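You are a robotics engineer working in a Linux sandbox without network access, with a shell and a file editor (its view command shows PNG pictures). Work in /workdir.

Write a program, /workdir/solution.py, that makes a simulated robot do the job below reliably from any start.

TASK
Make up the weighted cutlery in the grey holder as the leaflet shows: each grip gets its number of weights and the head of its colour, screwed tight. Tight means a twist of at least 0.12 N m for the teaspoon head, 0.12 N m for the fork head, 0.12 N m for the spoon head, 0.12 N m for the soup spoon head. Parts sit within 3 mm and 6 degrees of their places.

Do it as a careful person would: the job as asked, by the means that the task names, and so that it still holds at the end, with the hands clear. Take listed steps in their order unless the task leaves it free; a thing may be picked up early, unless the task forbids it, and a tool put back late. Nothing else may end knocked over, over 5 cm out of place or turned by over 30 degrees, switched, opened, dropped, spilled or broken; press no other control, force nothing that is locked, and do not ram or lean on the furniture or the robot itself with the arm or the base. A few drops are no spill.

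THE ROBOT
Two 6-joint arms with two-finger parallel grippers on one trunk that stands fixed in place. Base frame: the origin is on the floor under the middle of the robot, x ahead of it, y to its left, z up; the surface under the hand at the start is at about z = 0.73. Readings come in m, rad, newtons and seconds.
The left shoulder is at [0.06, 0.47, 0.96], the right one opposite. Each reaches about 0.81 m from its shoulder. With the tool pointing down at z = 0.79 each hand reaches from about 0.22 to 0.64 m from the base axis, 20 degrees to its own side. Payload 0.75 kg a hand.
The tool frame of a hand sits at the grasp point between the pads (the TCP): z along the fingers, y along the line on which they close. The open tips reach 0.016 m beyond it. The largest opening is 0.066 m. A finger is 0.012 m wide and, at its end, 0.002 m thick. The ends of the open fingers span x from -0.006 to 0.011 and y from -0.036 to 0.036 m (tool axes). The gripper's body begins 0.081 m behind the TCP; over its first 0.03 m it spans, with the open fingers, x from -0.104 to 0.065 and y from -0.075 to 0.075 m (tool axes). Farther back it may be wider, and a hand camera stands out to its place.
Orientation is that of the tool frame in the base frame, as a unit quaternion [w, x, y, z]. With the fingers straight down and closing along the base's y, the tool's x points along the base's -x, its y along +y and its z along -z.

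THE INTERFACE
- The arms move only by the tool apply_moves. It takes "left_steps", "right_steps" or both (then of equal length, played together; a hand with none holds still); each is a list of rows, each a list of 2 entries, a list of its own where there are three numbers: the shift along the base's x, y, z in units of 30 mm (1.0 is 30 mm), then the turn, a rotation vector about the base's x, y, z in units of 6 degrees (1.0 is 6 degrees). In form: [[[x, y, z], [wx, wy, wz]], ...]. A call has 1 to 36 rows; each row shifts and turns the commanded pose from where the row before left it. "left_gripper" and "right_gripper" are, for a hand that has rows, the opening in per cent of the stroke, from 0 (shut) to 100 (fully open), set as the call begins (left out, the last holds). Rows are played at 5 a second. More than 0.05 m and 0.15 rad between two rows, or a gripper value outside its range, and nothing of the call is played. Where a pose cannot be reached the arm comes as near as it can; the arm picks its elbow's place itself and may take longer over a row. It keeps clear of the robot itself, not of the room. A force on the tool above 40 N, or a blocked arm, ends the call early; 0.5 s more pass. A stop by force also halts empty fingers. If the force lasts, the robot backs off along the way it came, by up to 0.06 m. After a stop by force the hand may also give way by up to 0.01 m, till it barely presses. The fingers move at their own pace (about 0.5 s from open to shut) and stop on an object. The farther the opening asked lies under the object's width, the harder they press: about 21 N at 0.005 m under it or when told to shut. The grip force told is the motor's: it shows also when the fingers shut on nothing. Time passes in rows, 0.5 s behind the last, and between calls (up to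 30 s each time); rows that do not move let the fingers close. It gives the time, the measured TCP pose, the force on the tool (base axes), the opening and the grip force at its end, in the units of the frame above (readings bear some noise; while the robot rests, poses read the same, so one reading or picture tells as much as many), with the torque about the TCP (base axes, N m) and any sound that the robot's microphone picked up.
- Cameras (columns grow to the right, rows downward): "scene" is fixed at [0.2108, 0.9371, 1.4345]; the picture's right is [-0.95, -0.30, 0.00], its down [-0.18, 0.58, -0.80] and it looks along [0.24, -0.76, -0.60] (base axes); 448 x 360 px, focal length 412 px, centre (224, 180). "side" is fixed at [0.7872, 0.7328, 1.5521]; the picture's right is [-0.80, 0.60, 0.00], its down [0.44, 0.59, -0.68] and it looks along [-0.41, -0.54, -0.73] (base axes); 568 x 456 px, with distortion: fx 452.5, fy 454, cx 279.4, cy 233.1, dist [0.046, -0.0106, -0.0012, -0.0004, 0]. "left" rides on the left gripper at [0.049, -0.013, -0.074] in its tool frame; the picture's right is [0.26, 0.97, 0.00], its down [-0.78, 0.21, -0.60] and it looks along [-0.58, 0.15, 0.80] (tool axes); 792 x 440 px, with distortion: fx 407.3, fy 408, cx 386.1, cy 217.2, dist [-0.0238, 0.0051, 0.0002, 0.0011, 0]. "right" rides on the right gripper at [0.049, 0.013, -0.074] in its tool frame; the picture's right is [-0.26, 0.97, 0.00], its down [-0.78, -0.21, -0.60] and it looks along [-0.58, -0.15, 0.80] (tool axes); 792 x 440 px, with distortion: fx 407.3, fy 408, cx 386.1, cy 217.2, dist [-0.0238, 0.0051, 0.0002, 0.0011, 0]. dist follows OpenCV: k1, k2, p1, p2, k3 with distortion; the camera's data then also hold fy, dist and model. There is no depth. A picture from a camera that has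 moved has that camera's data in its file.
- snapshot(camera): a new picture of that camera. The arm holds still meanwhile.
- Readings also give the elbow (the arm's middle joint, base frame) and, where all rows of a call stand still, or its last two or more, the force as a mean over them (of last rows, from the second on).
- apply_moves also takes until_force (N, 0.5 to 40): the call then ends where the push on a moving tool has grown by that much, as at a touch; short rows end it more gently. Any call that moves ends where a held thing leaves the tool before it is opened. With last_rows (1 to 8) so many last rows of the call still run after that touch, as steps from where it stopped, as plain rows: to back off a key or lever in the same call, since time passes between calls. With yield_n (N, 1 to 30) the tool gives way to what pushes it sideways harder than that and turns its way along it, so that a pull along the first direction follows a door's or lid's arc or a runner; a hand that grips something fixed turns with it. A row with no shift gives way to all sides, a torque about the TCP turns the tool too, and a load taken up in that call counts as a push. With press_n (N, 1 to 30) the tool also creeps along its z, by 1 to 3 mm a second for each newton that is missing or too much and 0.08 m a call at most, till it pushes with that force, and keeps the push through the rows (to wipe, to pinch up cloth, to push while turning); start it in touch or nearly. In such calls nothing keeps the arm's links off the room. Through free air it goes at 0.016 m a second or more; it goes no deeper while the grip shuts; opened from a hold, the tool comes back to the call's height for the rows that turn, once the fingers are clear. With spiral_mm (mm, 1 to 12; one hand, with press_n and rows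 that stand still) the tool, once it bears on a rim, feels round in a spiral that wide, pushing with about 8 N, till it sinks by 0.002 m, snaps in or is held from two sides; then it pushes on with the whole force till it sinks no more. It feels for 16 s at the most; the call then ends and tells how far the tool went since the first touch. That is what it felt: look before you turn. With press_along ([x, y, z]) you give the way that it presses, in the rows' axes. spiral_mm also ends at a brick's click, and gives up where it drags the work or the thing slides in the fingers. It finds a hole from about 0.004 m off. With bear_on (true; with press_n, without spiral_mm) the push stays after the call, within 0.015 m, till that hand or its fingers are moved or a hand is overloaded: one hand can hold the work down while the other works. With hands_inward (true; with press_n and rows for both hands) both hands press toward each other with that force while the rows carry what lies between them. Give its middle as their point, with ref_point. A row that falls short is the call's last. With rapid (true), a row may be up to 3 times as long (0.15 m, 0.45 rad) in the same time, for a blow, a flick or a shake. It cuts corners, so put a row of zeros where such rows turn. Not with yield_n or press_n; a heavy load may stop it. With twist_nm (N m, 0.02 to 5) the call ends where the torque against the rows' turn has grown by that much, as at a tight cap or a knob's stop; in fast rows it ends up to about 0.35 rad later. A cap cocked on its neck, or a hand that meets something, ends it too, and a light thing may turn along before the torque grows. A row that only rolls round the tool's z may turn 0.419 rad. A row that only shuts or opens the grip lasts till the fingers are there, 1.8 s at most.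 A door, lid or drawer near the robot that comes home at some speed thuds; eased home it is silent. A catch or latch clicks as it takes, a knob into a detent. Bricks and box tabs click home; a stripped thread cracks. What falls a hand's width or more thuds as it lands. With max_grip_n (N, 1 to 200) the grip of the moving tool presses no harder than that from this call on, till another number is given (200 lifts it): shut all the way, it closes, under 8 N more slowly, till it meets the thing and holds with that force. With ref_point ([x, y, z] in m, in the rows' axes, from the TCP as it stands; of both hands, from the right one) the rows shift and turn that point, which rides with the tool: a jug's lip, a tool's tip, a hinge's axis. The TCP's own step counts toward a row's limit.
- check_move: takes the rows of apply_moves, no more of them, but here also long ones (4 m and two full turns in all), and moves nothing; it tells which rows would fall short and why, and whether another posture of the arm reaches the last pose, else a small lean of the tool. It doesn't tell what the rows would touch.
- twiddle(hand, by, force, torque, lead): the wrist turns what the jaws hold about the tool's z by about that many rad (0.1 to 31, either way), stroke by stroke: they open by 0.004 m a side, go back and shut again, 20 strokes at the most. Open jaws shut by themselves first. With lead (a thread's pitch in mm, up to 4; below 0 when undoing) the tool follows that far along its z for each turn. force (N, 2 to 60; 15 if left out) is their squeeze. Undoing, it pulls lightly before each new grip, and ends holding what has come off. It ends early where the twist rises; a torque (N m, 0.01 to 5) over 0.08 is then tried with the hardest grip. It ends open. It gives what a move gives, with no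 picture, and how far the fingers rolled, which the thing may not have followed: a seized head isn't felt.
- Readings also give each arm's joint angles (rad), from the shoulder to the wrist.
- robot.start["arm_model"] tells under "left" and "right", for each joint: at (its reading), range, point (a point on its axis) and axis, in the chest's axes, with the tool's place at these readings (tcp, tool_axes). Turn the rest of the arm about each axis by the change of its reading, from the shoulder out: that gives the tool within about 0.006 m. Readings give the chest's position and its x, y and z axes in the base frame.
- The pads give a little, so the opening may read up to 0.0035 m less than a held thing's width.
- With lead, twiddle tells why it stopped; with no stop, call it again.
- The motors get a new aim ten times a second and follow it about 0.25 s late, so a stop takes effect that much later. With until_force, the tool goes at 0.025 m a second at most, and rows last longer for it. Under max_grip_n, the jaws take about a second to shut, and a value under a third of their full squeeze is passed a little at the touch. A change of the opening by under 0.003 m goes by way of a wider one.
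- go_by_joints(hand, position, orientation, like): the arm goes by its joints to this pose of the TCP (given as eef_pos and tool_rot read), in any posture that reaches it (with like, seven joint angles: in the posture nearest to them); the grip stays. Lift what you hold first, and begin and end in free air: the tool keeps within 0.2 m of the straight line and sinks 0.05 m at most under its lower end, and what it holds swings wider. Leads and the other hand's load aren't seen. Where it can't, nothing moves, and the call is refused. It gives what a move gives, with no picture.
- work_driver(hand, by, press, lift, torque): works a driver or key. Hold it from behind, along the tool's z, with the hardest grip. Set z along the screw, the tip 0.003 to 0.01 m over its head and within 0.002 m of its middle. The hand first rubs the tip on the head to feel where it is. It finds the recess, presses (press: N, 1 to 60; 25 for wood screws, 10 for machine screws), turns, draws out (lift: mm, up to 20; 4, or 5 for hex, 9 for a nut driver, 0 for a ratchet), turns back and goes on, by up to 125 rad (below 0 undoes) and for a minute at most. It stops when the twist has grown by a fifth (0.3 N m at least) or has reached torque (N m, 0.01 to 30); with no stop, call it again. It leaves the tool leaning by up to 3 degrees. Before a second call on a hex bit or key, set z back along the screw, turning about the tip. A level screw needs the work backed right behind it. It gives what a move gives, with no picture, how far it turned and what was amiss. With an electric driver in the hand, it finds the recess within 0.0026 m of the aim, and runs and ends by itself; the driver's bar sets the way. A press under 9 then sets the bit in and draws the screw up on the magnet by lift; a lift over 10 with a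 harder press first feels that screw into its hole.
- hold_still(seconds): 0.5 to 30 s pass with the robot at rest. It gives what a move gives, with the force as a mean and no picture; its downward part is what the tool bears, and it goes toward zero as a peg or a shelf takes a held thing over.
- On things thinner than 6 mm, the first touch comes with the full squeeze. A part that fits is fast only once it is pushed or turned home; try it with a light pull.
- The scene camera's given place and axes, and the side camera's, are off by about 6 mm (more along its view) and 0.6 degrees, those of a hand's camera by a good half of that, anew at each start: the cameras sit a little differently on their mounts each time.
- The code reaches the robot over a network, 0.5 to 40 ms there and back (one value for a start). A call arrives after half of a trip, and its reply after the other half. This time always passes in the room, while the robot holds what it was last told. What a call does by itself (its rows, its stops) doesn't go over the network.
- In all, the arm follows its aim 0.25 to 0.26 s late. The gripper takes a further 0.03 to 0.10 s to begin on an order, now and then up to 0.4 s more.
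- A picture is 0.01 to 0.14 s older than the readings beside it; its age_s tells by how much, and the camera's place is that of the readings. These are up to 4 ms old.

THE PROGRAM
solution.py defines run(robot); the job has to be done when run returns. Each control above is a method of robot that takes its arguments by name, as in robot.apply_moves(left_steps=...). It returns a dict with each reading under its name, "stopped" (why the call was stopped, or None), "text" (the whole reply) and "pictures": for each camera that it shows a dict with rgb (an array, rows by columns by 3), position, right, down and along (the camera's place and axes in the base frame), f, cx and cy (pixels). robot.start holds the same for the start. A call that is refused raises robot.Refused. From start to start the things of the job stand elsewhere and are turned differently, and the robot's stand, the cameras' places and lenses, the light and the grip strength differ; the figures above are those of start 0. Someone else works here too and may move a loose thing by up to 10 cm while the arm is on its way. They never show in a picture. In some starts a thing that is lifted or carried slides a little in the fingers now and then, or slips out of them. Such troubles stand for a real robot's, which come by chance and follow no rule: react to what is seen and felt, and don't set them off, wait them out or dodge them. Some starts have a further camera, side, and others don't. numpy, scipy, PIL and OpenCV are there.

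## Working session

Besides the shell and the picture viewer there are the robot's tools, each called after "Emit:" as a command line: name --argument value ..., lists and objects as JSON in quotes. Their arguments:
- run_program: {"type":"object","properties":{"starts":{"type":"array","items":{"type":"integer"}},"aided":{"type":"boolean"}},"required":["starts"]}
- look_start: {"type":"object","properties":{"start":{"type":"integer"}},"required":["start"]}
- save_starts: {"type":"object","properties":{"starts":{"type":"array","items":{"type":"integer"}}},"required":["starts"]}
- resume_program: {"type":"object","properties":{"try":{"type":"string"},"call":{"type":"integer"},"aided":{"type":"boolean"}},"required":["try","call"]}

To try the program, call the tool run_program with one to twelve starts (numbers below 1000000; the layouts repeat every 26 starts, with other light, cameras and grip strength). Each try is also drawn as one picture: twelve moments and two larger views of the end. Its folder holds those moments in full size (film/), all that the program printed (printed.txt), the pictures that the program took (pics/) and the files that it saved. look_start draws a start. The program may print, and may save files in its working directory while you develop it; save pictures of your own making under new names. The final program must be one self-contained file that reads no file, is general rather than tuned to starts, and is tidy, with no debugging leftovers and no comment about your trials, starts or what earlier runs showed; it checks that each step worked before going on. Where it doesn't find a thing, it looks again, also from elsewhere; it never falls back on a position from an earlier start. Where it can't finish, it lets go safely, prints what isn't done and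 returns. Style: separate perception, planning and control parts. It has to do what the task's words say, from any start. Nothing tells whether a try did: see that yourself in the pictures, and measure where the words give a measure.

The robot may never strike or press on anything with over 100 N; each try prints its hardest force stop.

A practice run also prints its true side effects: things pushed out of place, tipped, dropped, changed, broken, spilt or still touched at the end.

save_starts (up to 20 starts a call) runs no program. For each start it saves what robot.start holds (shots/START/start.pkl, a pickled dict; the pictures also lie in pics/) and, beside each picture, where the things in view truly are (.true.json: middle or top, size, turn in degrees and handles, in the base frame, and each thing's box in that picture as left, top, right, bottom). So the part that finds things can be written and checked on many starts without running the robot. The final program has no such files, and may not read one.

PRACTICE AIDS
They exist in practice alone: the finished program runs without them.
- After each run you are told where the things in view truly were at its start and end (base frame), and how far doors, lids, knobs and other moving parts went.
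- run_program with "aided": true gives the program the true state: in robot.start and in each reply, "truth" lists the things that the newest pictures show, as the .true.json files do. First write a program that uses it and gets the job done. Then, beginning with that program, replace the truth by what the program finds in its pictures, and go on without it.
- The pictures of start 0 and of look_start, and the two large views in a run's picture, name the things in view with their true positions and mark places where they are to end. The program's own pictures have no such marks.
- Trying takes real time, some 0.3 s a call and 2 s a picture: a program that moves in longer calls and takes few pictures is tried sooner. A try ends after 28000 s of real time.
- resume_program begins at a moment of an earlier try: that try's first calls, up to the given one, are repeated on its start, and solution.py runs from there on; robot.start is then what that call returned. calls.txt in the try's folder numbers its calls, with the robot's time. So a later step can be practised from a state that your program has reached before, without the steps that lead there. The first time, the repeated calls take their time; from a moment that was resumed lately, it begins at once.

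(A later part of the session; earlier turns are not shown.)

```bash
cd /workdir && cat src/e_planning.py
```

```text
# ======================================================================================
# Planning: clearances, routes and viewpoints
# ======================================================================================

OPEN = 66 * MM
PLATFORM_FRONT, PLATFORM_TOP = 0.19, 0.84
HAND_BOXES = [box(np.multiply(low, MM), np.multiply(high, MM)) for low, high in (
    ([-104, -75, -150], [65, 75, -81]), ([35, -28, -95], [63, 28, -66]), ([-50, -50, -245], [50, 50, -150]))]
BODY_MARGIN, FOREARM_RADIUS = 4 * MM, 45 * MM
HEADROOM = TABLE_Z + 0.135


def skin(corners, spacing):
    """Points on the faces of the box around some corners."""
    low, high = corners.min(0), corners.max(0)
    points = grid(*[np.linspace(a, b, int(np.ceil((b - a) / spacing)) + 1) for a, b in zip(low, high)])
    return points[np.any((points == low) | (points == high), 1)]


def head_profiles(colour):
    """(radius, z) profiles of the room that a head's stub, collar, stem and bowl take up as it turns."""
    top, wide = HEAD_LENGTH[colour], BOWL_RADIUS[colour]
    neck = 58 * MM
    bowl = [(max(wide * np.sin(a) ** 0.7, 4 * MM), neck + (top - neck) * (1 - np.cos(a)) / 2)
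            for a in np.linspace(0, 3.14, 9)]
    if colour == "green":
        bowl = [(5 * MM, neck)] + [(wide, z) for z in np.linspace(neck + 16 * MM, top, 7)]
    return ([(STUB_RADIUS, z) for z in np.linspace(0, STUB_LENGTH, 3)],
            [(COLLAR_RADIUS, z) for z in np.linspace(STUB_LENGTH, COLLAR_TOP, 3)],
            [(5 * MM, z) for z in np.linspace(COLLAR_TOP, neck, 5)], bowl)


@functools.cache
def bulk(kind, colour):
    """A thing as clouds of surface points, one for each convex part."""
    if kind == "head":
        return [lathe(profile, 14) for profile in head_profiles(colour)]
    if kind == "weight":
        return [lathe([(WEIGHT_RADIUS, z) for z in np.linspace(0, WEIGHT_LENGTH, 4)], 10)]
    shape = make_shape(kind, colour)
    return [skin(corners, 7.5 * MM) for corners, tint in shape.pieces if kind != "holder" or tint == DARK]


def surface(thing):
    return carried(thing.pose, np.concatenate(bulk(thing.kind, thing.colour)))


def bounding_planes(corners):
    """Twelve planes around a cloud of points that is roughly round about z."""
    normals = np.r_[lathe([(1, 0)], 8), [EZ, -EZ, EZ, -EZ]]
    return np.c_[normals, -(corners @ normals.T).max(0)]


class Figure:
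    """The hand at an opening, with what it holds, as convex solids in the tool frame."""

    def __init__(self, width, load=None, held_at=None):
        pieces = finger_bodies(width) + HAND_BOXES
        solids = [faces(corners) for corners in pieces]
        margins = [0, 0, 0, 0] + [BODY_MARGIN] * len(HAND_BOXES)
        self.corners = np.concatenate(pieces)
        self.margins = np.repeat(margins, 8)
        for cloud in bulk(load.kind, load.colour) if load else []:
            solids.append(planes_in(held_at, bounding_planes(cloud)))
            margins.append(0)
            self.corners = np.r_[self.corners, carried(held_at, cloud)]
        self.margins = np.r_[self.margins, np.zeros(len(self.corners) - len(self.margins))]
        self.solids = np.array(solids) - np.multiply.outer(margins, [0, 0, 0, 1])[:, None]


@functools.cache
def bare_hand(width):
    return Figure(width)


class Room:
    """What there is to keep clear of."""

    def __init__(self, clouds):
        self.clouds = clouds
        self.points = np.concatenate([np.zeros((0, 3)), *clouds.values()])

    @classmethod
    def of(cls, world):
        clouds = {thing: surface(thing) for thing in world.things}
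        if world.leaflet is not None:
            corner, sides = world.leaflet[0], world.leaflet[[1, 2]] - world.leaflet[0]
            clouds["leaflet"] = corner + grid(np.linspace(0, 1, 32), np.linspace(0, 1, 22)) @ sides
        return cls(clouds)

    def without(self, *things):
        return Room({key: cloud for key, cloud in self.clouds.items() if key not in things})

    def along_with(self, *things):
        return Room({**self.clouds, **{thing: surface(thing) for thing in things}})

    def forearm_clearance(self, arm, joints):
        elbows, wrists = np.moveaxis(arm.chain(joints)[0][:, 2:4], 1, 0)
        offsets = self.points[self.points[:, 2] > wrists[:, 2].min() - 2 * FOREARM_RADIUS][::3] - wrists[:, None]
        along = np.einsum("npc,nc->np", offsets, unit(elbows - wrists))
        squares = np.sum(offsets ** 2, 2) - np.clip(along, 0, arm.forearm) * along
        return np.sqrt(np.maximum(squares.min(1, initial=1.0), 0)) - FOREARM_RADIUS

    def clearance(self, figure, arm, joints):
        """For each posture, the least distance from the figure and the forearm to anything, up to 30 mm."""
        if len(joints) == 0:
            return np.zeros(0)
        tools = arm.true_pose(joints)
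        corners = carried(tools, figure.corners)
        x, y, z = np.moveaxis(corners, -1, 0)
        fixed = np.minimum(np.minimum(z - TABLE_Z, np.maximum(x - PLATFORM_FRONT, z - PLATFORM_TOP)),
                           np.maximum(TABLE_AREA[1, 1] + 0.03 - y, z - 1.0))
        least = np.minimum(np.minimum((fixed - figure.margins).min(1), self.forearm_clearance(arm, joints)), 0.03)
        planes = figure.solids.transpose(1, 0, 2).reshape(-1, 4).astype(np.float32)
        low, high = corners.min(1) - 0.03, corners.max(1) + 0.03
        points = self.points[np.all((self.points > low.min(0)) & (self.points < high.max(0)), 1)]
        own_low, own_high = figure.corners.min(0), figure.corners.max(0)
        for k, back in enumerate(inverse(tools)):
            if least[k] > 0:
                local, margin = carried(back, points), least[k] + BODY_MARGIN
                local = local[np.all((local > own_low - margin) & (local < own_high + margin), 1)]
                depths = (planes[:, :3] @ local.T.astype(np.float32) + planes[:, 3:]).reshape(12, -1)
                least[k] = depths.max(0).min(initial=least[k])
        return least


def line(start, end, step=0.01):
    """Tool poses along the straight way from one pose to another, both included."""
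    twist = difference(end, start)
    count = int(max(np.linalg.norm(twist[3:]) / step, np.linalg.norm(twist[:3]) / (5 * step))) + 2
    return nudged(start, np.outer(np.linspace(0, 1, count), twist))


def arc(tool, pivot, angle):
    """Tool poses along a turn about the vertical through a point."""
    return turned_about(tool, pivot, about(EZ, np.linspace(0, angle, 12)))


def joint_line(start, end):
    return np.linspace(start, end, int(np.abs(end - start).max() / 0.04) + 2)


def route(arm, room, figure, start, goal, wanted=0.02):
    """A way between two postures that keeps well clear, as legs of joint angles: up, across and down.

    A long way leads above the tallest parts if it can. Near its ends a way may be as tight as they
    are. Failing that, the least tight way is given.
    """
    ends = arm.true_pose(np.array([start, goal]))
    at_ends = room.clearance(figure, arm, np.array([start, goal])) - 1 * MM
    levels = ends[:, 2, 3].min() + np.arange(0, 0.33, 0.025)
    if np.linalg.norm(ends[0, :2, 3] - ends[1, :2, 3]) > 0.08:
        hanging = (ends[:, 2, 3] - carried(ends, figure.corners)[..., 2].min(1)).max()
        levels = np.r_[levels[levels >= HEADROOM + hanging], levels[levels < HEADROOM + hanging][::-1]]
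    best, least_lack = None, np.inf
    for level, pull in itertools.product(levels, (0.0, 0.5)):
        legs = []
        for joints, end in zip((start, goal), ends):
            inward = unit((arm.shoulder - end[:3, 3]) * [1, 1, 0])
            rise = max(level - end[2, 3], 0.0)
            leg = arm.joints_for(line(end, shifted(end, rise * (EZ + pull * inward)))) if rise else joints[None]
            legs.append(np.r_[joints[None], leg[1:]])
        if any(len(leg) > 1 and arm.slack(leg[1:]).min() < min(arm.slack(leg[0]), 0) - 0.05 for leg in legs):
            continue
        legs = [legs[0], joint_line(legs[0][-1], legs[1][-1]), legs[1][::-1]]
        path = np.concatenate(legs)
        apart = np.linalg.norm(difference(arm.true_pose(path)[:, None], ends) * [0.1, 0.1, 0.1, 1, 1, 1], axis=-1)
        needed = np.minimum((at_ends + 0.2 * np.maximum(apart - 0.025, 0)).min(1), wanted)
        lack = 0.0
        for k in (2, 0, 1, 3):
            spare = room.clearance(figure, arm, path[k::4])
            tight = np.any(spare < np.minimum(needed[k::4], 5 * MM))
            lack = np.inf if tight else max(lack, np.max(needed[k::4] - spare, initial=0))
            if lack >= least_lack:
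                break
        if lack < least_lack:
            best, least_lack = [leg for leg in legs if len(leg) > 1], lack
        if least_lack < 2 * MM:
            break
    return best


def parking(arm):
    """A posture that keeps the hand high and out of the other arm's way."""
    return arm.joints_for(pose(tool_turn(0.0, 0.0), arm.shoulder + [0.24, 0.03 * np.sign(arm.shoulder[1]), 0.09]))


class Lookout:
    """Chooses high viewpoints for an arm's camera that show what has been seen least."""

    def __init__(self, arm):
        self.arm = arm
        side = np.sign(arm.shoulder[1])
        choices = grid(np.arange(0.24, 0.6, 0.08), side * np.arange(-0.04, 0.6, 0.09), [1.0, 1.07],
                       np.array([-100, -50, 0, 50, 100]) * DEG, np.array([-25, -5, 15]) * DEG)
        azimuth = heading(choices[:, :2] - arm.shoulder[:2]) + choices[:, 3]
        joints = arm.joints_for(pose(tool_turn(azimuth, choices[:, 4]), choices[:, :3]))
        self.postures = joints[arm.slack(joints) > 0.15]
        self.used = deque(maxlen=8)

    def shown(self, sample, points, joints):
        """How well each posture would show each point, judged with the fingers of a sample view."""
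        cameras = self.arm.true_pose(joints) @ self.arm.camera_mount()
        places = carried(inverse(cameras), points)
        pixels = sample.project(places)
        free = sample.sample(sample.free_of_fingers(), pixels, cv2.INTER_NEAREST)
        distance = np.linalg.norm(places, axis=-1)
        steep = (cameras[:, None, 2, 3] - points[:, 2]) / distance
        return free * sample.contains(pixels, 15) * (places[..., 2] > 0) * np.minimum(0.42 * steep / distance, 1)

    def choose(self, room, sample, points, need):
        """The next posture, and how well it shows each point."""
        shown = self.shown(sample, points, self.postures)
        novelty = np.min([np.full(len(self.postures), 1.5)]
                         + [np.linalg.norm((self.postures - used) * [2, 1, 1, 1, 1, 0.5], axis=1)
                            for used in self.used], 0)
        for k in np.argsort(-(shown @ need) * novelty ** 0.5):
            if room.clearance(bare_hand(OPEN), self.arm, self.postures[k][None])[0] > 0.025:
                self.used.append(self.postures[k])
                return self.postures[k], shown[k]


# ======================================================================================
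# Planning: grasps and transfers
# ======================================================================================

Grasp = namedtuple("Grasp", "height depth lean")
Pick = namedtuple("Pick", "thing arm tool held score")
Strokes = namedtuple("Strokes", "arm grasp first last")
STAND_OFF, LIFT, SPARE_OPENING = 45 * MM, 25 * MM, 18 * MM
COLLAR_GRASP, SCREW_OPENING, FIRST_TURN = (27.5 * MM, 8 * MM), 41 * MM, 30 * DEG


def tool_on_part(grasp, azimuth):
    """The tool's pose in a part's frame: the pads, at the grasp's depth, cross the axis at its height."""
    turn = tool_turn(azimuth, grasp.lean)
    return pose(turn, EZ * grasp.height - turn @ np.array([PAD_X, 0, grasp.depth]))


def grasps_for(thing):
    """Ways to hold a part, the most natural first."""
    if thing.upright:
        leans = {"head": [50, 46, 55, 43, 60, 65]}.get(thing.kind, [10, 0, 20, 30, -10, 38, -20, 45, -30, 52])
        height, depth = {"grip": (92, 2), "weight": (14.5, 10), "head": (26, 8)}[thing.kind]
    else:
        leans = [50, 55, 60, 45, 70, 80, -40, -50]
        height, depth = {"grip": (75, 7), "weight": (13, 10), "head": (24, 7)}[thing.kind]
    return [Grasp(height * MM, depth * MM, lean * DEG) for lean in leans]


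def azimuths(kind):
    return np.arange(0, 360, 90 if kind == "grip" else 10) * DEG


def opening_for(thing):
    return 2 * HALF_WIDTH[thing.kind] + SPARE_OPENING


def backed(tool, distance=STAND_OFF):
    return shifted(tool, -distance * tool[..., :3, 2])


def merits(arm, stages):
    """How good each of several candidates is; minus infinity where it can't be done.

    A stage is (room, figure, tool poses, least clearance), with one pose for each candidate.
    """
    joints = np.array([arm.joints_for(tools) for _, _, tools, _ in stages])
    slack = arm.slack(joints).min(0)
    fit = (slack > 0.04) & (np.abs(joints - joints[0]).max((0, 2)) < 1.1)
    spare = np.full(len(slack), 10 * MM)
    for (room, figure, _, least), postures in zip(stages, joints):
        spare[fit] = np.minimum(spare[fit], room.clearance(figure, arm, postures[fit]) - least)
        fit &= spare > 0
    twist = np.nan_to_num(np.abs(joints[0][:, [3, 5]])) @ [0.25, 0.12]
    return np.where(fit, np.sqrt(np.maximum(spare, 0) / (10 * MM)) + np.minimum(slack / 0.3, 1) - twist, -np.inf)


class Place:
    """Where a part is to go: a pose on an anchor, how deep in an opening, and the turn it gets there."""

    def __init__(self, anchor, offset, depth=0.0, turn=0.0):
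        self.anchor, self.offset, self.depth, self.turn = anchor, offset, depth, turn
        self.hover = depth + 16 * MM

    @classmethod
    def socket(cls, holder, colour):
        return cls(holder, pose(place=socket_place(colour)), SOCKET_RIM - PLATE_TOP)

    @classmethod
    def bore(cls, grip, kind):
        depth, turn = (6 * MM, 0.0) if kind == "weight" else (STUB_LENGTH - THREAD_LENGTH, FIRST_TURN)
        return cls(grip, pose(place=EZ * (GRIP_LENGTH - depth)), depth, turn)

    @property
    def pose(self):
        return self.anchor.pose @ self.offset if self.anchor else self.offset

    def choices(self, arm, room, thing, held):
        """Tool poses that put a held part here, and their merits."""
        tools, turned = (self.pose @ pose(about(EZ, azimuths(thing.kind) - turn)) @ inverse(held)
                         for turn in (0.0, self.turn))
        hand, laden = bare_hand(opening_for(thing)), Figure(2 * HALF_WIDTH[thing.kind], thing, held)
        stages = [(room, hand, turned, 0.5 * MM), (room, hand, backed(turned, 30 * MM), 3 * MM),
                  (room, laden, shifted(tools, EZ * self.hover), 3 * MM),
                  (room.without(self.anchor), laden, shifted(tools, EZ * 5 * MM), 3 * MM)]
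        return tools, merits(arm, stages)


def plan_picks(arms, room, thing, caution=0.0):
    """For each arm and grasp the best way to take a part, best first; the room includes the part."""
    hand, rest, picks = bare_hand(opening_for(thing)), room.without(thing), []
    for (rank, grasp), arm, frame in itertools.product(enumerate(grasps_for(thing)), arms, thing.frames()):
        tools = frame @ tool_on_part(grasp, azimuths(thing.kind))
        scores = merits(arm, [(room, hand, tools, 1.5 * MM + caution),
                              (room, hand, backed(tools, STAND_OFF / 2), 2 * MM + caution),
                              (room, hand, backed(tools), 4 * MM), (rest, hand, shifted(tools, EZ * LIFT), 2 * MM)])
        if np.isfinite(scores.max()):
            tool = tools[scores.argmax()]
            picks.append(Pick(thing, arm, tool, inverse(tool) @ frame, scores.max() - 0.1 * rank))
    return sorted(picks, key=lambda pick: -pick.score)


def best_pick(picks, room, place):
    """Of the picks of one part, the one that serves best for a place, or None."""
    best, best_score = None, -np.inf
    for pick in picks:
        if best_score > pick.score + 1.8:
            break
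        score = pick.score + place.choices(pick.arm, room.without(pick.thing), pick.thing, pick.held)[1].max()
        if score > best_score:
            best, best_score = pick, score
    return best


def free_places(room, kind):
    """Places on the table, in reach of both arms, where a part could stand for a while; best first."""
    spots = grid(np.arange(0.27, 0.46, 0.02), np.arange(-0.40, 0.50, 0.02), [TABLE_Z])
    gaps = np.array([np.linalg.norm(room.points[::2, :2] - spot[:2], axis=1).min(initial=1.0) for spot in spots])
    scores = np.minimum(gaps, 0.08) - 0.12 * np.linalg.norm(spots[:, :2] - [0.35, 0.0], axis=1)
    chosen = []
    for spot in spots[[k for k in np.argsort(-scores) if gaps[k] > 0.035]]:
        if all(np.linalg.norm(spot - other) > 0.05 for other in chosen):
            chosen.append(spot)
    yaws = np.array([0, 30, 60] if kind == "grip" else [0]) * DEG
    return [Place(None, pose(about(EZ, yaw), spot)) for spot in chosen[:20] for yaw in yaws]


def plan_relay(arms, room, picks, later_room, place=None):
    """A pick and a free place for it, from which the part can be taken again later, to a place if given."""
    if picks:
        thing = picks[0].thing
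        for stop in free_places(room.without(thing), thing.kind):
            pick = best_pick(picks[:8], room, stop)
            if pick:
                there = Thing(thing.kind, thing.colour, stop.pose)
                later = later_room.without(thing).along_with(there)
                again = plan_picks(arms, later, there, 1 * MM)
                if again and (place is None or best_pick(again, later, place)):
                    return pick, stop
    return None


def plan_move(arms, room, things, place):
    """The next pick and its target, to get one of the parts to a place, or None.

    If none can go there at once, one is set down on the way, or a part that hinders is moved aside.
    """
    options = []
    for thing in things:
        options.append(plan_picks(arms, room, thing))
        pick = best_pick(options[-1], room, place)
        if pick:
            return pick, place
    for picks in options:
        relay = plan_relay(arms, room, picks, room, place)
        if relay:
            return relay
    parts = [t for t in room.clouds if isinstance(t, Thing) and t.kind in HALF_WIDTH and not t.seated]
    for thing, picks in zip(things, options):
        spot = place.pose[:3, 3] if picks else thing.middle
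        near = sorted((t for t in parts if t is not thing), key=lambda t: np.linalg.norm((t.middle - spot)[:2]))[:3]
        for others in [[t] for t in near] + [near[:2], near]:
            opened = room.without(*others)
            freed = plan_picks(arms, opened, thing)
            if freed and (not picks or best_pick(freed, opened, place) or plan_relay(arms, opened, freed, opened, place)):
                for other in others:
                    relay = plan_relay(arms, room, plan_picks(arms, room, other), room)
                    if relay:
                        return relay
    return None


def plan_clearing(arms, world):
    """A pick and a free place for a part that the grips would wall in once they are seated, or None."""
    room = Room.of(world)
    grips = [Thing("grip", colour, Place.socket(world.holder, colour).pose) for colour in RECIPE]
    parts = world.loose("head") + world.loose("weight")
    bare = room.without(*parts, *world.loose("grip")).along_with(*grips)
    for thing in parts:
        near = np.abs(carried(inverse(world.holder.pose), thing.middle)[:2]) < [0.25, 0.3]
        if near.all() and not plan_picks(arms, bare.along_with(thing), thing, 1.5 * MM):
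            relay = plan_relay(arms, room, plan_picks(arms, room, thing), room.along_with(*grips))
            if relay:
                return relay
    return None


def plan_strokes(arms, room, grip):
    """The arm, grasp and widest range of azimuths for turning a grip's head; the room is without that head."""
    head, hand = head_on(grip), bare_hand(SCREW_OPENING)
    room, best, widest = room.along_with(head), None, 15 * DEG
    angles = np.arange(180, -180, -5) * DEG
    for lean, arm in itertools.product((50, 46, 57, 65), arms):
        grasp = Grasp(*COLLAR_GRASP, lean * DEG)
        tools = head.pose @ tool_on_part(grasp, angles)
        joints = arm.joints_for(tools)
        fit = (arm.slack(joints) > 0.12) & (np.abs(joints - np.roll(joints, 1, 0)).max(1) < 0.25)
        fit[fit] = room.clearance(hand, arm, joints[fit]) > 3 * MM
        for good, run in itertools.groupby(range(len(angles)), lambda k: fit[k]):
            run = list(run)
            excess = max(len(run) - 29, 0) // 2
            first, last = angles[run[excess]], angles[run[-1 - excess]]
            if good and first - last > widest + 6 * DEG:
                entry = backed(head.pose @ tool_on_part(grasp, np.array([(first + last) / 2])))
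                if np.isfinite(merits(arm, [(room, hand, entry, 4 * MM)])[0]):
                    best, widest = Strokes(arm, grasp, first, last), first - last
    return best


def head_order(arms, room, grips):
    """The order of the heads in which the finished ones hinder the turning of the others least."""
    @functools.cache
    def effort(grip, before):
        strokes = plan_strokes(arms, room.along_with(*map(head_on, before)), grip)
        return 1 / (strokes.first - strokes.last) if strokes else 100.0

    return min(itertools.permutations(grips),
               key=lambda order: sum(effort(grip, frozenset(order[:k])) for k, grip in enumerate(order)))
```

```bash
cd /workdir && cat src/f_control.py src/h_run.py
```

```text
# ======================================================================================
# Control
# ======================================================================================

class Setback(Exception):
    """A step did not go as planned; near tells where things may have changed."""

    def __init__(self, reason, near=None):
        super().__init__(reason)
        self.near = near


class Hand:
    """Moves one arm along paths of joint readings, and keeps track of what it holds.

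    Each joint trails its command by its friction band, so the command leads by that band in the
    direction of travel. The shoulder's band is the widest and grows with its load. What offset
    remains is taken from the last reading in free air.
    """

    ROW_SHIFT, ROW_TURN = 0.03, 6 * DEG

    def __init__(self, robot, arm):
        self.robot, self.arm, self.name = robot, arm, arm.hand
        self.reading = robot.start
        self.command = pose_read(self.reading, self.name)
        self.band, self.lead, self.offset = np.zeros((3, 6))
        self.touching = False
        self.load = self.held = None
        self.views = deque()

    @property
    def joints(self):
        """The joint angles that give the pose as it is read, which is finer than their own reading."""
        fine = self.arm.backward(pose_read(self.reading, self.name))
        coarse = joints_read(self.reading, self.name)
        return fine if np.abs(fine - coarse).max() < 0.05 else coarse

    @property
    def tool(self):
        return self.arm.true_pose(self.joints)

    @property
    def width(self):
        return self.reading[self.name + "_grip_width"]

    def grips(self, thing):
        return abs(self.width + 1 * MM - 2 * HALF_WIDTH[thing.kind]) < 2.5 * MM

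    def friction_scale(self, joints):
        return np.array([1, 1 + abs(self.arm.loads(joints)[0]), 1, 1, 1, 1])

    def send(self, poses, opening=None, **options):
        """Plays commanded poses as rows; says whether they all ran."""
        if opening is not None:
            options[self.name + "_gripper"] = float(np.clip(100 * opening / OPEN, 0, 100))
        for first in range(0, len(poses), 36):
            part = poses[first:first + 36]
            twists = difference(part, np.r_[self.command[None], part[:-1]])
            rows = [[(t[3:] / self.ROW_SHIFT).tolist(), (t[:3] / self.ROW_TURN).tolist()] for t in twists]
            self.reading = self.robot.apply_moves(**{self.name + "_steps": rows}, **options)
            self.command = part[-1]
            if self.reading["stopped"] or "out of reach" in self.reading["text"]:
                self.command = pose_read(self.reading, self.name)
                self.lead, self.offset = np.zeros((2, 6))
                note("STOP", self.reading["stopped"] or "out of reach")
                return False
        return True

    def follow(self, path, pace=1.0, rest=0, touching=False, **options):
        """Goes along a path that begins where the arm is; at pace 1 a row is 40 mm or 7.5 degrees."""
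        now = self.joints
        path = np.r_[now[None], path[1:]]
        tools = self.arm.forward(path)
        steps = np.linalg.norm(difference(tools[1:], tools[:-1]).reshape(-1, 2, 3), axis=2)
        run = np.r_[0, np.cumsum((steps / [7.5 * DEG, 0.04]).max(1))] / pace + 1e-9
        count = int(np.ceil(run[-1])) + 2 * (run[-1] > 1.5)
        speeds = np.minimum(np.minimum(np.arange(count), np.arange(count)[::-1]) + 1, 3)
        aims = np.transpose([np.interp(run[-1] * np.cumsum(speeds) / speeds.sum(), run, q) for q in path.T])
        if not self.touching:
            self.offset = difference(self.command, self.arm.forward(now + self.lead))
            self.offset[:3] = self.offset[:3] @ self.command[:3, :3]
        self.touching = touching
        leading = []
        for before, aim in zip([now, *aims], aims):
            way = np.sign(np.where(np.abs(aim - before) > 0.0005, aim - before, self.lead))
            self.lead = way * self.band * self.friction_scale(aim)
            leading.append(aim + self.lead)
        tools = self.arm.forward(np.array(leading + leading[-1:] * rest))
        return self.send(shifted(tools @ pose(rotation(self.offset[:3])), self.offset[3:]), **options)

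    def learn_friction(self):
        """Rocks every joint a little, in free air, to see how far each trails its command."""
        middle, lags = self.arm.backward(self.command), []
        for way in ([-0.02, -0.04, -0.02, 0, 0, 0, 0], [0.02, 0.04, 0.02, 0, 0, 0, 0]):
            self.send(self.arm.forward(middle + np.array(way)[:, None]))
            lags.append(middle - self.joints)
        self.lead = -np.clip((lags[0] - lags[1]) / 2, 0, [0.003, 0.025, 0.008, 0.006, 0.007, 0.002])
        self.band = -self.lead / self.friction_scale(middle)

    def trace(self, tools, pace, rest=3, **options):
        """Goes through true poses of the tool; says whether it got to the end."""
        path = self.arm.joints_for(tools)
        if not np.isfinite(path[1:]).all():
            raise Setback("a pose is out of reach")
        return self.follow(path, pace, rest, **options)

    def straight(self, tool, pace=0.5, rest=3, **options):
        if not self.trace(line(self.tool, tool, 0.005), pace, rest, **options):
            raise Setback("the hand was stopped", self.tool[:3, 3])

    def settle(self, tool, tolerance, tip=np.zeros(3), weights=(1, 1, 1), tries=5):
        """Corrects until a point of the tool is where a pose wants it; gives what error is left.

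        The shoulder sticks and jumps, so the other joints take over as much as a slight tilt allows.
        """
        for attempt in range(tries + 1):
            now, joints = self.tool, self.joints
            point = carried(now, tip)
            error = np.r_[difference(tool, now)[:3], carried(tool, tip) - point]
            left = np.linalg.norm(error[3:] * weights)
            if left < tolerance or attempt == tries:
                return left
            points, axes, _ = self.arm.chain(joints)
            scale = np.r_[np.full(3, 0.03), weights]
            slopes = np.r_[axes.T, np.cross(axes, point - points).T] * scale[:, None]
            change = np.linalg.lstsq(slopes, error * scale, rcond=None)[0]
            if abs(change[1]) < (0.012 if change[1] * self.lead[1] < 0 else 0.002):
                change = np.linalg.lstsq(slopes * [1, 0, 1, 1, 1, 1], error * scale, rcond=None)[0]
            change = np.where(np.abs(change) < 0.001, 0.0, 0.8 * change)
            if not change.any():
                return left
            if not self.follow(np.array([joints, joints + change]), rest=3):
                raise Setback("the hand was stopped", self.tool[:3, 3])

    def shut(self):
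        self.send(np.array([self.command] * 4), 0.0)
        self.touching = True

    def open(self, opening):
        self.send(np.array([self.command] * 3), opening)
        self.load = self.held = None

    def look(self):
        picture = self.robot.snapshot(camera=self.name)
        self.reading = {**self.reading, **picture}
        self.views.append(View(self.arm, self.reading, picture["pictures"][self.name]))
        if len(self.views) > 10:
            self.views.popleft().drop_picture()
        return self.views[-1]
# ======================================================================================
# The job: its steps in the leaflet's order
# ======================================================================================

class Job(Handler):
    """Grips, then weights, then heads; each step is tried again after a setback."""

    def __init__(self, robot):
        super().__init__(robot)
        self.grips = {}
        self.weights = dict.fromkeys(RECIPE, 0)
        self.heads = {}
        self.tight = set()
        self.given_up = 0

    def missing(self):
        """How many of the parts that are still needed are not known, or not well enough."""
        known = [t for t in self.world.things if t.kind in ("grip", "head") and t.end_known]
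        needed = sum(RECIPE.values()) - sum(self.weights.values())
        return 2 * len(RECIPE) - len(known) + max(needed - len(self.world.loose("weight")), 0)

    def complete_stock(self):
        """Looks for parts that have gone out of sight, before the hands work among them."""
        for _ in range(3):
            if self.missing() <= self.given_up:
                break
            note("MISSING", self.missing(), [str(t) for t in self.world.things if t.kind != "weight"], len(self.world.loose("weight")))
            unclear = [grip for grip in self.world.loose("grip") if not grip.end_known]
            if unclear:
                self.look_around(unclear[0].middle)
            else:
                self.look_everywhere()
        self.given_up = self.missing()

    def persist(self, step, *arguments):
        """Repeats a step until it says that it is done."""
        failures = 0
        for _ in range(16):
            try:
                self.complete_stock()
                if step(*arguments):
                    return
            except Setback as setback:
                failures += 1
                if failures > 8:
                    raise
                self.recover(setback)
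        raise Setback("a step does not come to an end")

    def bring(self, things, place, name):
        """Makes one move towards getting a part to a place; gives the hand if it has been left there."""
        things = [thing for thing in things if thing.end_known]
        if not things:
            self.given_up = 0
            raise Setback(f"the {name} is not to be found")
        move = plan_move(self.arms, self.room, things, place)
        if move is None:
            raise Setback(f"there is no way to bring the {name}", things[0].middle)
        pick, target = move
        note("PLAN", pick.thing, pick.thing.pose[:2, 3], pick.arm.hand, "lean", round(np.arccos(-pick.tool[2, 2]) / DEG), "direct" if target is place else target.pose[:2, 3])
        hand = self.pick_up(pick)
        if target is not place:
            self.set_aside(hand, target)
            return None
        self.put_down(hand, place)
        return hand

    def clear_the_way(self):
        move = plan_clearing(self.arms, self.world)
        if move:
            note("CLEAR", move[0].thing, move[0].thing.pose[:2, 3], move[0].arm.hand, "lean", round(np.arccos(-move[0].tool[2, 2]) / DEG), move[1].pose[:2, 3])
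            self.set_aside(self.pick_up(move[0]), move[1])
        return move is None

    def seat_grip(self, colour):
        place = Place.socket(self.world.holder, colour)
        hand = self.bring(self.world.loose("grip", colour), place, f"{colour} grip")
        if hand:
            grip = Thing("grip", colour, place.pose, freedom(1.5, 3, 1, 0.5))
            grip.seated = True
            self.confirm(hand, grip)
            self.grips[colour] = grip
        return colour in self.grips

    def add_weight(self, colour):
        weights = sorted(self.world.loose("weight"), key=lambda weight: -weight.pose[1, 3])
        if self.bring(weights, Place.bore(self.grips[colour], "weight"), f"weight for the {colour} grip"):
            self.weights[colour] += 1
            return True
        return False

    def fit_head(self, grip):
        colour = grip.colour
        if colour not in self.heads:
            hand = self.bring(self.world.loose("head", colour), Place.bore(grip, "head"), f"{colour} head")
            if hand is None:
                return False
            head = head_on(grip, THREAD_LENGTH)
            self.confirm(hand, head)
            self.heads[colour] = head
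            checkpoint(self, "on_" + colour)
        self.screw(grip, next(t for t in self.world.things if t.kind == "head" and t.colour == colour))
        self.tight.add(colour)
        return True

    def work(self):
        if self.world.holder is None:
            self.survey()
            checkpoint(self, "survey")
        if not self.grips:
            self.persist(self.clear_the_way)
        for colour in RECIPE:
            if colour not in self.grips:
                self.persist(self.seat_grip, colour)
                checkpoint(self, "grip_" + colour)
        for colour, count in RECIPE.items():
            while self.weights[colour] < count:
                self.persist(self.add_weight, colour)
                checkpoint(self, f"weight_{colour}{self.weights[colour]}")
        room = self.room.without(*self.world.loose("head"))
        for grip in head_order(self.arms, room, [grip for grip in self.grips.values() if grip.colour not in self.tight]):
            self.persist(self.fit_head, grip)
            checkpoint(self, "head_" + grip.colour)

    def withdraw(self):
        """Lets go of anything held and takes both hands clear."""
        self.free_hands()
        for hand in self.hands.values():
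            self.park(hand)

    def left_undone(self):
        return ([f"the {colour} grip is not seated" for colour in RECIPE if colour not in self.grips]
                + [f"the {colour} grip has {self.weights[colour]} of {count} weights"
                   for colour, count in RECIPE.items() if self.weights[colour] != count]
                + [f"the {colour} head is not screwed tight" for colour in RECIPE if colour not in self.tight])


def finish(job, robot):
    for stage in (job.work, job.withdraw):
        try:
            stage()
        except (Setback, robot.Refused) as reason:
            print("Stopped:", reason)
    undone = job.left_undone()
    print("Not done: " + "; ".join(undone) if undone else "Done.")
```

```bash
cd /workdir && cat src/g_job.py; cat tools/off.py tools/ed.py tmp/v1.py
```

```text
# ======================================================================================
# The job: moving about and looking
# ======================================================================================

class Workshop:
    """The two hands, and what they know of the table."""

    def __init__(self, robot):
        self.arms = [Arm(name, robot.start) for name in HANDS]
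        self.hands = {arm: Hand(robot, arm) for arm in self.arms}
        self.world = World({arm.hand: arm for arm in self.arms})
        self.lookouts = {arm: Lookout(arm) for arm in self.arms}
        self.samples = {arm: View(arm, robot.start, robot.start["pictures"][arm.hand]) for arm in self.arms}

    @property
    def room(self):
        return Room.of(self.world)

    def travel(self, hand, goal, opening=None):
        """Goes to a posture by a clear way; the fingers narrow before it and widen at its end."""
        width = hand.width if opening is None else opening
        figure = Figure(width, hand.load, hand.held) if hand.load else bare_hand(round(width, 3))
        legs = route(hand.arm, self.room, figure, hand.joints, goal) if np.isfinite(goal).all() else None
        if legs is None:
            raise Setback("there is no clear way")
        for leg in legs:
            last = leg is legs[-1]
            if not hand.follow(leg, 0.8 if hand.load else 1.0, 2 * last,
                               opening=opening if last or width < hand.width else None):
                raise Setback("the arm was stopped on its way", hand.tool[:3, 3])

    def park(self, hand):
        if np.abs(hand.joints - parking(hand.arm)).max() > 0.2:
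            self.travel(hand, parking(hand.arm))

    def take(self, arm):
        """Parks the other hand and gives that of this arm."""
        for hand in self.hands.values():
            if hand.arm is not arm:
                self.park(hand)
        return self.hands[arm]

    def look_over(self, arm, points, count, fading=0.35):
        """Pictures from above that together show the points best."""
        hand, need, views = self.take(arm), np.ones(len(points)), []
        for _ in range(count):
            posture, shown = self.lookouts[arm].choose(self.room, self.samples[arm], points, need)
            need *= fading ** shown
            self.travel(hand, posture, OPEN)
            views.append(hand.look())
        return views

    def half_table(self, arm):
        table = grid(*[np.arange(low + 0.05, high - 0.05, 0.03) for low, high in TABLE_AREA.T], [TABLE_Z])
        return table[table[:, 1] * np.sign(arm.shoulder[1]) > -0.12]

    def survey(self):
        """Calibrates both arms and their cameras, and finds the things."""
        world, views = self.world, []
        for arm in self.arms:
            self.take(arm).learn_friction()
            views += self.look_over(arm, self.half_table(arm), 6)
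            fit_mount(arm, views[-6:])
        world.place_cameras(views)
        world.calibrate(views)
        for arm in self.arms[::-1]:
            points = surface(world.holder)[::12] if world.holder else self.half_table(arm)
            views += self.look_over(arm, points, 2, 1.0)
        if not world.calibrate(views):
            raise Setback("the holder is not to be seen")
        world.leaflet = find_leaflet(views)
        world.take_stock(views)

    def take_in(self, views):
        seen, _ = self.world.update(views)
        for grip in self.world.loose("grip"):
            if not grip.end_known:
                self.world.find_bore(grip, views)
        return seen

    def look_around(self, spot, radius=0.12):
        """Looks at a part of the table anew; gives the known things that were seen."""
        points = grid(*[np.linspace(-radius, radius, 7) + middle for middle in spot[:2]], [TABLE_Z])
        arm = min(self.arms, key=lambda arm: np.linalg.norm(arm.shoulder - spot))
        return self.take_in(self.look_over(arm, points, 3, 0.6))

    def look_everywhere(self):
        self.take_in([view for arm in self.arms for view in self.look_over(arm, self.half_table(arm), 5)])


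# ======================================================================================
# The job: handling a part
# ======================================================================================

TWIST = 0.2


class Handler(Workshop):
    """The steps of taking a part and putting it somewhere. Each checks itself and raises a Setback."""

    def pick_up(self, pick):
        """Takes a part and lifts it a little; gives the hand."""
        thing, world = pick.thing, self.world
        hand, planned = self.take(pick.arm), inverse(thing.pose) @ pick.tool
        self.travel(hand, pick.arm.joints_for(backed(pick.tool)), opening_for(thing))
        view = hand.look()
        found = world.measure(view, thing)
        if found is None:
            world.replace(thing, None)
            raise Setback(f"the {thing} is not where it was", thing.middle)
        _, new = world.update([view])
        if found is not thing or new:
            raise Setback(f"things have shifted by the {thing}")
        tool = view.local(thing.pose) @ planned
        hand.straight(backed(tool, 14 * MM))
        hand.settle(backed(tool, 14 * MM), 2 * MM, tries=2)
        hand.straight(tool)
        error = hand.settle(tool, 1.2 * MM, tries=3)
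        held = inverse(hand.tool) @ tool @ pick.held
        held[1, 3] = 0.0
        hand.shut()
        note("pick", thing, "error", error / MM, difference(hand.tool, tool) * U, "width", hand.width)
        if not hand.grips(thing):
            hand.open(opening_for(thing))
            hand.straight(backed(hand.tool))
            raise Setback(f"the {thing} was not gripped", thing.middle)
        world.replace(thing, None)
        hand.load, hand.held = thing, held
        hand.straight(shifted(hand.tool, EZ * LIFT), rest=2)
        self.check_hold(hand)
        return hand

    def check_hold(self, hand):
        """Looks how the part sits in the fingers; gives the view."""
        if not hand.grips(hand.load):
            raise Setback(f"the {hand.load} has slipped", hand.tool[:3, 3])
        view = hand.look()
        seen = self.world.held_pose(view, hand.load, hand.held)
        note("held", None if seen is None else difference(seen, hand.held) * U)
        hand.held = hand.held if seen is None else seen
        return view

    def aim(self, hand, place):
        """Brings the held part over its place and looks; gives the pose that the part is to have."""
        thing, world = hand.load, self.world
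        for _ in range(3):
            tools, scores = place.choices(hand.arm, self.room, thing, hand.held)
            if not np.isfinite(scores.max()):
                raise Setback(f"the {thing} can't be brought to its place as it is held")
            goal, before = tools[scores.argmax()], hand.held
            self.travel(hand, hand.arm.joints_for(shifted(goal, EZ * place.hover)))
            view = self.check_hold(hand)
            carried_part = [Thing(thing.kind, thing.colour, hand.tool @ hand.held)]
            world.update([view], carried_part)
            target = place.pose
            if place.anchor and place.anchor.kind == "grip":
                seen = world.present_pose(view, place.anchor, freedom(1.2, 2, 1, 0.3), carried_part)
                note("anchor", None if seen is None else difference(seen @ place.offset, target) * U, view.jitter * U)
                target = target if seen is None else shifted(target, difference(seen @ place.offset, target)[3:])
            if np.linalg.norm(difference(hand.held, before) * [0.1, 0.1, 0.1, 1, 1, 1]) < 7 * MM:
                spin = heading((inverse(place.pose) @ goal @ before)[:3, 0])
                return view.local(target @ pose(about(EZ, spin)))
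        raise Setback(f"the {thing} keeps sliding in the fingers")

    def lower(self, hand, target, depth):
        """Lines the held part up just over an opening and lowers it; says whether it went all the way."""
        goal, foot = target @ inverse(hand.held), hand.held[:3, 3]
        entry = shifted(goal, EZ * (depth + 4 * MM))
        hand.straight(entry)
        error = hand.settle(entry, 0.7 * MM, foot, (1, 1, 0.3))
        note("entry", error / MM, difference(hand.tool, entry) * U)
        for press in np.array([2, 6, 10]) * MM:
            hand.straight(shifted(goal, -EZ * press), pace=0.2, touching=True)
            short = (carried(hand.tool, foot) - target[:3, 3])[2]
            note("down", difference(hand.tool, goal) * U, hand.reading[hand.name + "_force"])
            if short < 1.5 * MM:
                break
        if short > 3.5 * MM and depth:
            hand.straight(shifted(hand.tool, EZ * (depth + 8 * MM - short)))
            return False
        return True

    def put_down(self, hand, place):
        """Leaves the held part at a place and backs away; gives the pose at which it was left."""
        thing = hand.load
        for _ in range(3):
            if self.lower(hand, self.aim(hand, place), place.depth):
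                break
        else:
            raise Setback(f"the {thing} does not go in")
        if not hand.grips(thing):
            raise Setback(f"the {thing} has slipped", hand.tool[:3, 3])
        left_at = hand.tool @ hand.held
        if place.turn:
            pressed = shifted(hand.tool, -EZ * 4 * MM)
            hand.trace(arc(pressed, left_at[:3, 3], -place.turn), 0.5, touching=True)
        hand.open(opening_for(thing))
        note("open", hand.reading["text"].split("heard")[1:])
        hand.straight(backed(hand.tool, 30 * MM), rest=2)
        return left_at

    def confirm(self, hand, thing):
        """Makes sure that a part that has been let go is where it should be."""
        world = self.world
        world.things.append(thing)
        seen = thing in world.update([hand.look()])[0] or thing in self.look_around(thing.middle, 0.05)
        off = difference(thing.pose, thing.guess)
        note("confirm", thing, seen, off * U)
        if not seen or thing.seated and (np.linalg.norm(off[:2]) > 5 * DEG or np.linalg.norm(off[3:]) > 5 * MM):
            world.replace(thing, None)
            raise Setback(f"the {thing} is not where it was left", thing.middle)

    def set_aside(self, hand, place):
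        thing = hand.load
        left_at = self.put_down(hand, place)
        upright = pose(about(EZ, heading(left_at[:3, 0])), [*left_at[:2, 3], TABLE_Z])
        self.confirm(hand, Thing(thing.kind, thing.colour, upright))

    def free_hands(self):
        """Sets down what a hand still holds, and opens a hand that has lost its part."""
        for hand in self.hands.values():
            thing = hand.load
            if thing and hand.width > 5 * MM:
                for place in free_places(self.room, thing.kind):
                    if np.isfinite(place.choices(hand.arm, self.room, thing, hand.held)[1].max()):
                        return self.set_aside(hand, place)
                raise Setback(f"there is no place for the {thing}")
            if thing:
                hand.open(opening_for(thing))

    def recover(self, setback):
        """After a setback: frees the hands and looks at the places where things may have changed."""
        spots = []
        for _ in range(4):
            note("SETBACK", setback, setback.near)
            spots += [] if setback.near is None else [setback.near]
            try:
                self.free_hands()
                while spots:
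                    self.look_around(spots.pop())
                return
            except Setback as further:
                setback = further
        raise setback

    def turn_home(self, hand, strokes, head, gap):
        """Turns a head stroke by stroke from the gap that it has; says whether it came up tight."""
        def tool(azimuth):
            return shifted(head @ tool_on_part(strokes.grasp, azimuth), -EZ * min(sunk, gap))

        sunk, stops, span = 0.0, 0, strokes.first - strokes.last
        middle = azimuth = (strokes.first + strokes.last) / 2
        hand.straight(backed(tool(middle), 14 * MM))
        hand.straight(tool(middle))
        while stops < 2 and sunk < gap + 1.5 * THREAD_PITCH:
            hand.trace(tool(np.linspace(azimuth, strokes.first, 30)), 1.0, 2)
            error = hand.settle(tool(strokes.first), 2 * MM, weights=(1, 1, 0.7), tries=3)
            hand.shut()
            before = hand.tool
            note("  shut", error / MM, hand.width, difference(hand.tool, tool(strokes.first)) * U)
            if abs(hand.width + 1 * MM - 2 * COLLAR_RADIUS) > 3 * MM:
                hand.open(SCREW_OPENING)
                azimuth = strokes.first
                break
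            done = hand.trace(tool(np.linspace(strokes.first, strokes.last, 30)), 0.8, 1, touching=True, twist_nm=TWIST)
            turn = -difference(hand.tool, before)[2]
            r = hand.reading
            note("  stroke", round(turn / DEG), "of", round(span / DEG), "sunk", sunk / MM, difference(hand.tool, tool(strokes.first - turn)) * U, r[hand.name + "_force"], r[hand.name + "_torque"], r["text"].split("heard")[1:])
            stops = 0 if done else stops + 1 if turn < 35 * DEG else 1
            sunk += THREAD_PITCH * turn / (2 * np.pi)
            azimuth = strokes.first - turn
            hand.open(SCREW_OPENING)
        hand.trace(tool(np.linspace(azimuth, middle, 30)), 1.0, 0)
        hand.straight(backed(tool(middle)), rest=2)
        return stops == 2

    def screw(self, grip, head):
        """Screws a head that stands on its grip home and tight; gives its new record."""
        world, tight = self.world, False
        strokes = plan_strokes(self.arms, self.room.without(head), grip)
        if strokes is None:
            raise Setback(f"there is no room to turn the {head}")
        note("strokes", strokes.arm.hand, strokes.grasp.lean / DEG, strokes.first / DEG, strokes.last / DEG)
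        hand = self.take(strokes.arm)
        entry = backed(head_on(grip, THREAD_LENGTH).pose @ tool_on_part(strokes.grasp, (strokes.first + strokes.last) / 2))
        self.travel(hand, hand.arm.joints_for(entry), SCREW_OPENING)
        for _ in range(4):
            view = hand.look()
            world.replace(head, None)
            world.update([view], [head])
            head, gap = world.head_gap(view, grip)
            world.things.append(head)
            note("gap", None if gap is None else gap / MM, tight)
            if gap is None:
                raise Setback(f"the {head} can't be made out")
            if tight and gap < 1.2 * MM:
                return head
            tight = self.turn_home(hand, strokes, view.local(head.pose), max(gap, 0.0))
        raise Setback(f"the {head} does not come up tight")
import sys,os,time; sys.path.insert(0,'/workdir/tools'); sys.path.insert(0,'/workdir/tmp')
os.system('python3 /workdir/tools/build.py >/dev/null')
from lib import *
import sol as S
from sol import *
np.set_printoptions(precision=2,suppress=True,linewidth=200)
def baviews():
    V,X=pickle.load(open('/workdir/tmp/ba_004_start22.pkl','rb'))
    st=load(22); arms={h:Arm(h,st) for h in HANDS}; out=[]
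    for v in V:
        w=View(arms[v['h']],v['d'],v['p']); w.true=pose(v['Rt'],v['tt']); w.nobs=v['nobs']; out.append(w)
    return arms,out,V[0]['d']['truth']
def draw(view,cam,items,sc=1,im=None):
    im=cv2.resize(view.rgb,None,fx=sc,fy=sc,interpolation=cv2.INTER_CUBIC) if im is None else im
    for shape,P in items:
        _,px,n,_=outline(view,shape,inverse(cam)@P)
        for a in px: 
            x,y=((a+.5)*sc-.5).round().astype(int); im[max(y-1,0):y+1,max(x-1,0):x+1]=(255,0,255)
    return im
def crop(view,cam,P,shape,half=60,sc=4,items=None):
    c=view.project(carried(inverse(cam)@P,shape.middle)); im=draw(view,cam,items or [(shape,P)],sc)
    im=np.pad(im,((half*sc,)*2,(half*sc,)*2,(0,0))); x,y=(np.clip(c,0,view.size-1)*sc).astype(int)
    return im[y:y+2*half*sc,x:x+2*half*sc]
def fing(view): return (view.finger_solids(),np.full(4,DARK))
def compare(w,T,verbose=False):
    out=[]; used=set()
    for t in T:
        k=t['name'].split()[-1]; c=np.array(t['centre'])
        if k not in('grip','weight','head'): continue
        def cen(x): return carried(x.pose,EZ*{'grip':GRIP_LENGTH,'weight':WEIGHT_LENGTH,'head':t['size'][2]}[k]/2)
        L=[x for x in w.things if x.kind==k]
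        x=min(L,key=lambda x:np.linalg.norm(cen(x)-c)) if L else None
        if x is None or np.linalg.norm(cen(x)-c)>.02: out.append(f'MISSING {t["name"]} {c}'); continue
        d=(cen(x)-c)*1000; y=wrapped(heading(x.pose[:3,0])/DEG-t['yaw'],90) if k=='grip' else 0
        if verbose or np.abs(d).max()>1.5 or abs(y)>3: out.append(f'{x} {d.round(1)} yaw {y:.0f}')
    n={k:len([x for x in w.things if x.kind==k]) for k in('grip','weight','head','rack','holder')}
    return f'{list(n.values())} lying {[str(x) for x in w.things if not x.upright]} '+'; '.join(out)
def loadrun(run):
    d=f'/workdir/runs/{run}'; L=pickle.load(open(d+'/log.pkl','rb')); last={}
    files=iter(sorted((f for f in glob.glob(d+'/pics/*.png') if not os.path.basename(f).startswith('000')),key=lambda f:int(os.path.basename(f).split('_')[0])))
    for i,l in enumerate(L):
        for c,p in l['pictures'].items():
            if p['rgb'] is not None: p['rgb']=cv2.imdecode(p['rgb'],1)
            else: p['file']=next(files,None)
        last={**last,**l}; L[i]=last
    return L,pickle.load(open(d+'/extra.pkl','rb'))
def pic(l):
    (c,p),=l['pictures'].items()
    if p['rgb'] is None: p['rgb']=np.array(Image.open(p['file']).convert('RGB'))
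    return c,p
def runviews(run,n=None):
    L,X=loadrun(run); arms={h:Arm(h,L[0]) for h in HANDS}; V=[]
    for i,l in enumerate(L):
        if l['call']=='snapshot' and (n is None or len(V)<n):
            c,p=pic(l); v=View(arms[c],l,p); v.call=i; V.append(v)
    return L,X,arms,V
def devload():
    exec(open('/workdir/tools/dev.py').read(), S.__dict__); S.note=lambda *a: print(*a)
def ck(run,name):
    if not hasattr(S,'restore'): devload()
    return S.restore(f'/workdir/runs/{run}/ck_{name}.pkl',None)
def surveyed(run,n=16):
    L,X,arms,V=runviews(run,n); w=World(arms); w.leaflet=X['leaflet']
    cams,err=pickle.load(open(f'/workdir/tmp/cams_{run}.pkl','rb'))
    for h in HANDS: arms[h].errors=err[h]
    for v,c in zip(V,cams): v.camera=c
    return L,X,w,V
def sub(p, *pairs):
    p='/workdir/src/'+p; s=open(p).read()
    for a,b in zip(pairs[::2],pairs[1::2]):
        assert a in s,(p,a)
        s=s.replace(a,b)
    open(p,'w').write(s)
def between(p,a,b,new):
    p='/workdir/src/'+p; s=open(p).read(); i=s.index(a); j=s.index(b,i) if b else len(s); open(p,'w').write(s[:i]+new+s[j:])
from off import *
run=sys.argv[1]; calls=[int(a) for a in sys.argv[2:]]
L,X=loadrun(run)
sheet([pic(L[c])[1]['rgb'] for c in calls],2 if len(calls)<7 else 3,'/workdir/tmp/v.png',1 if len(calls)<7 else 0.75,calls)
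```

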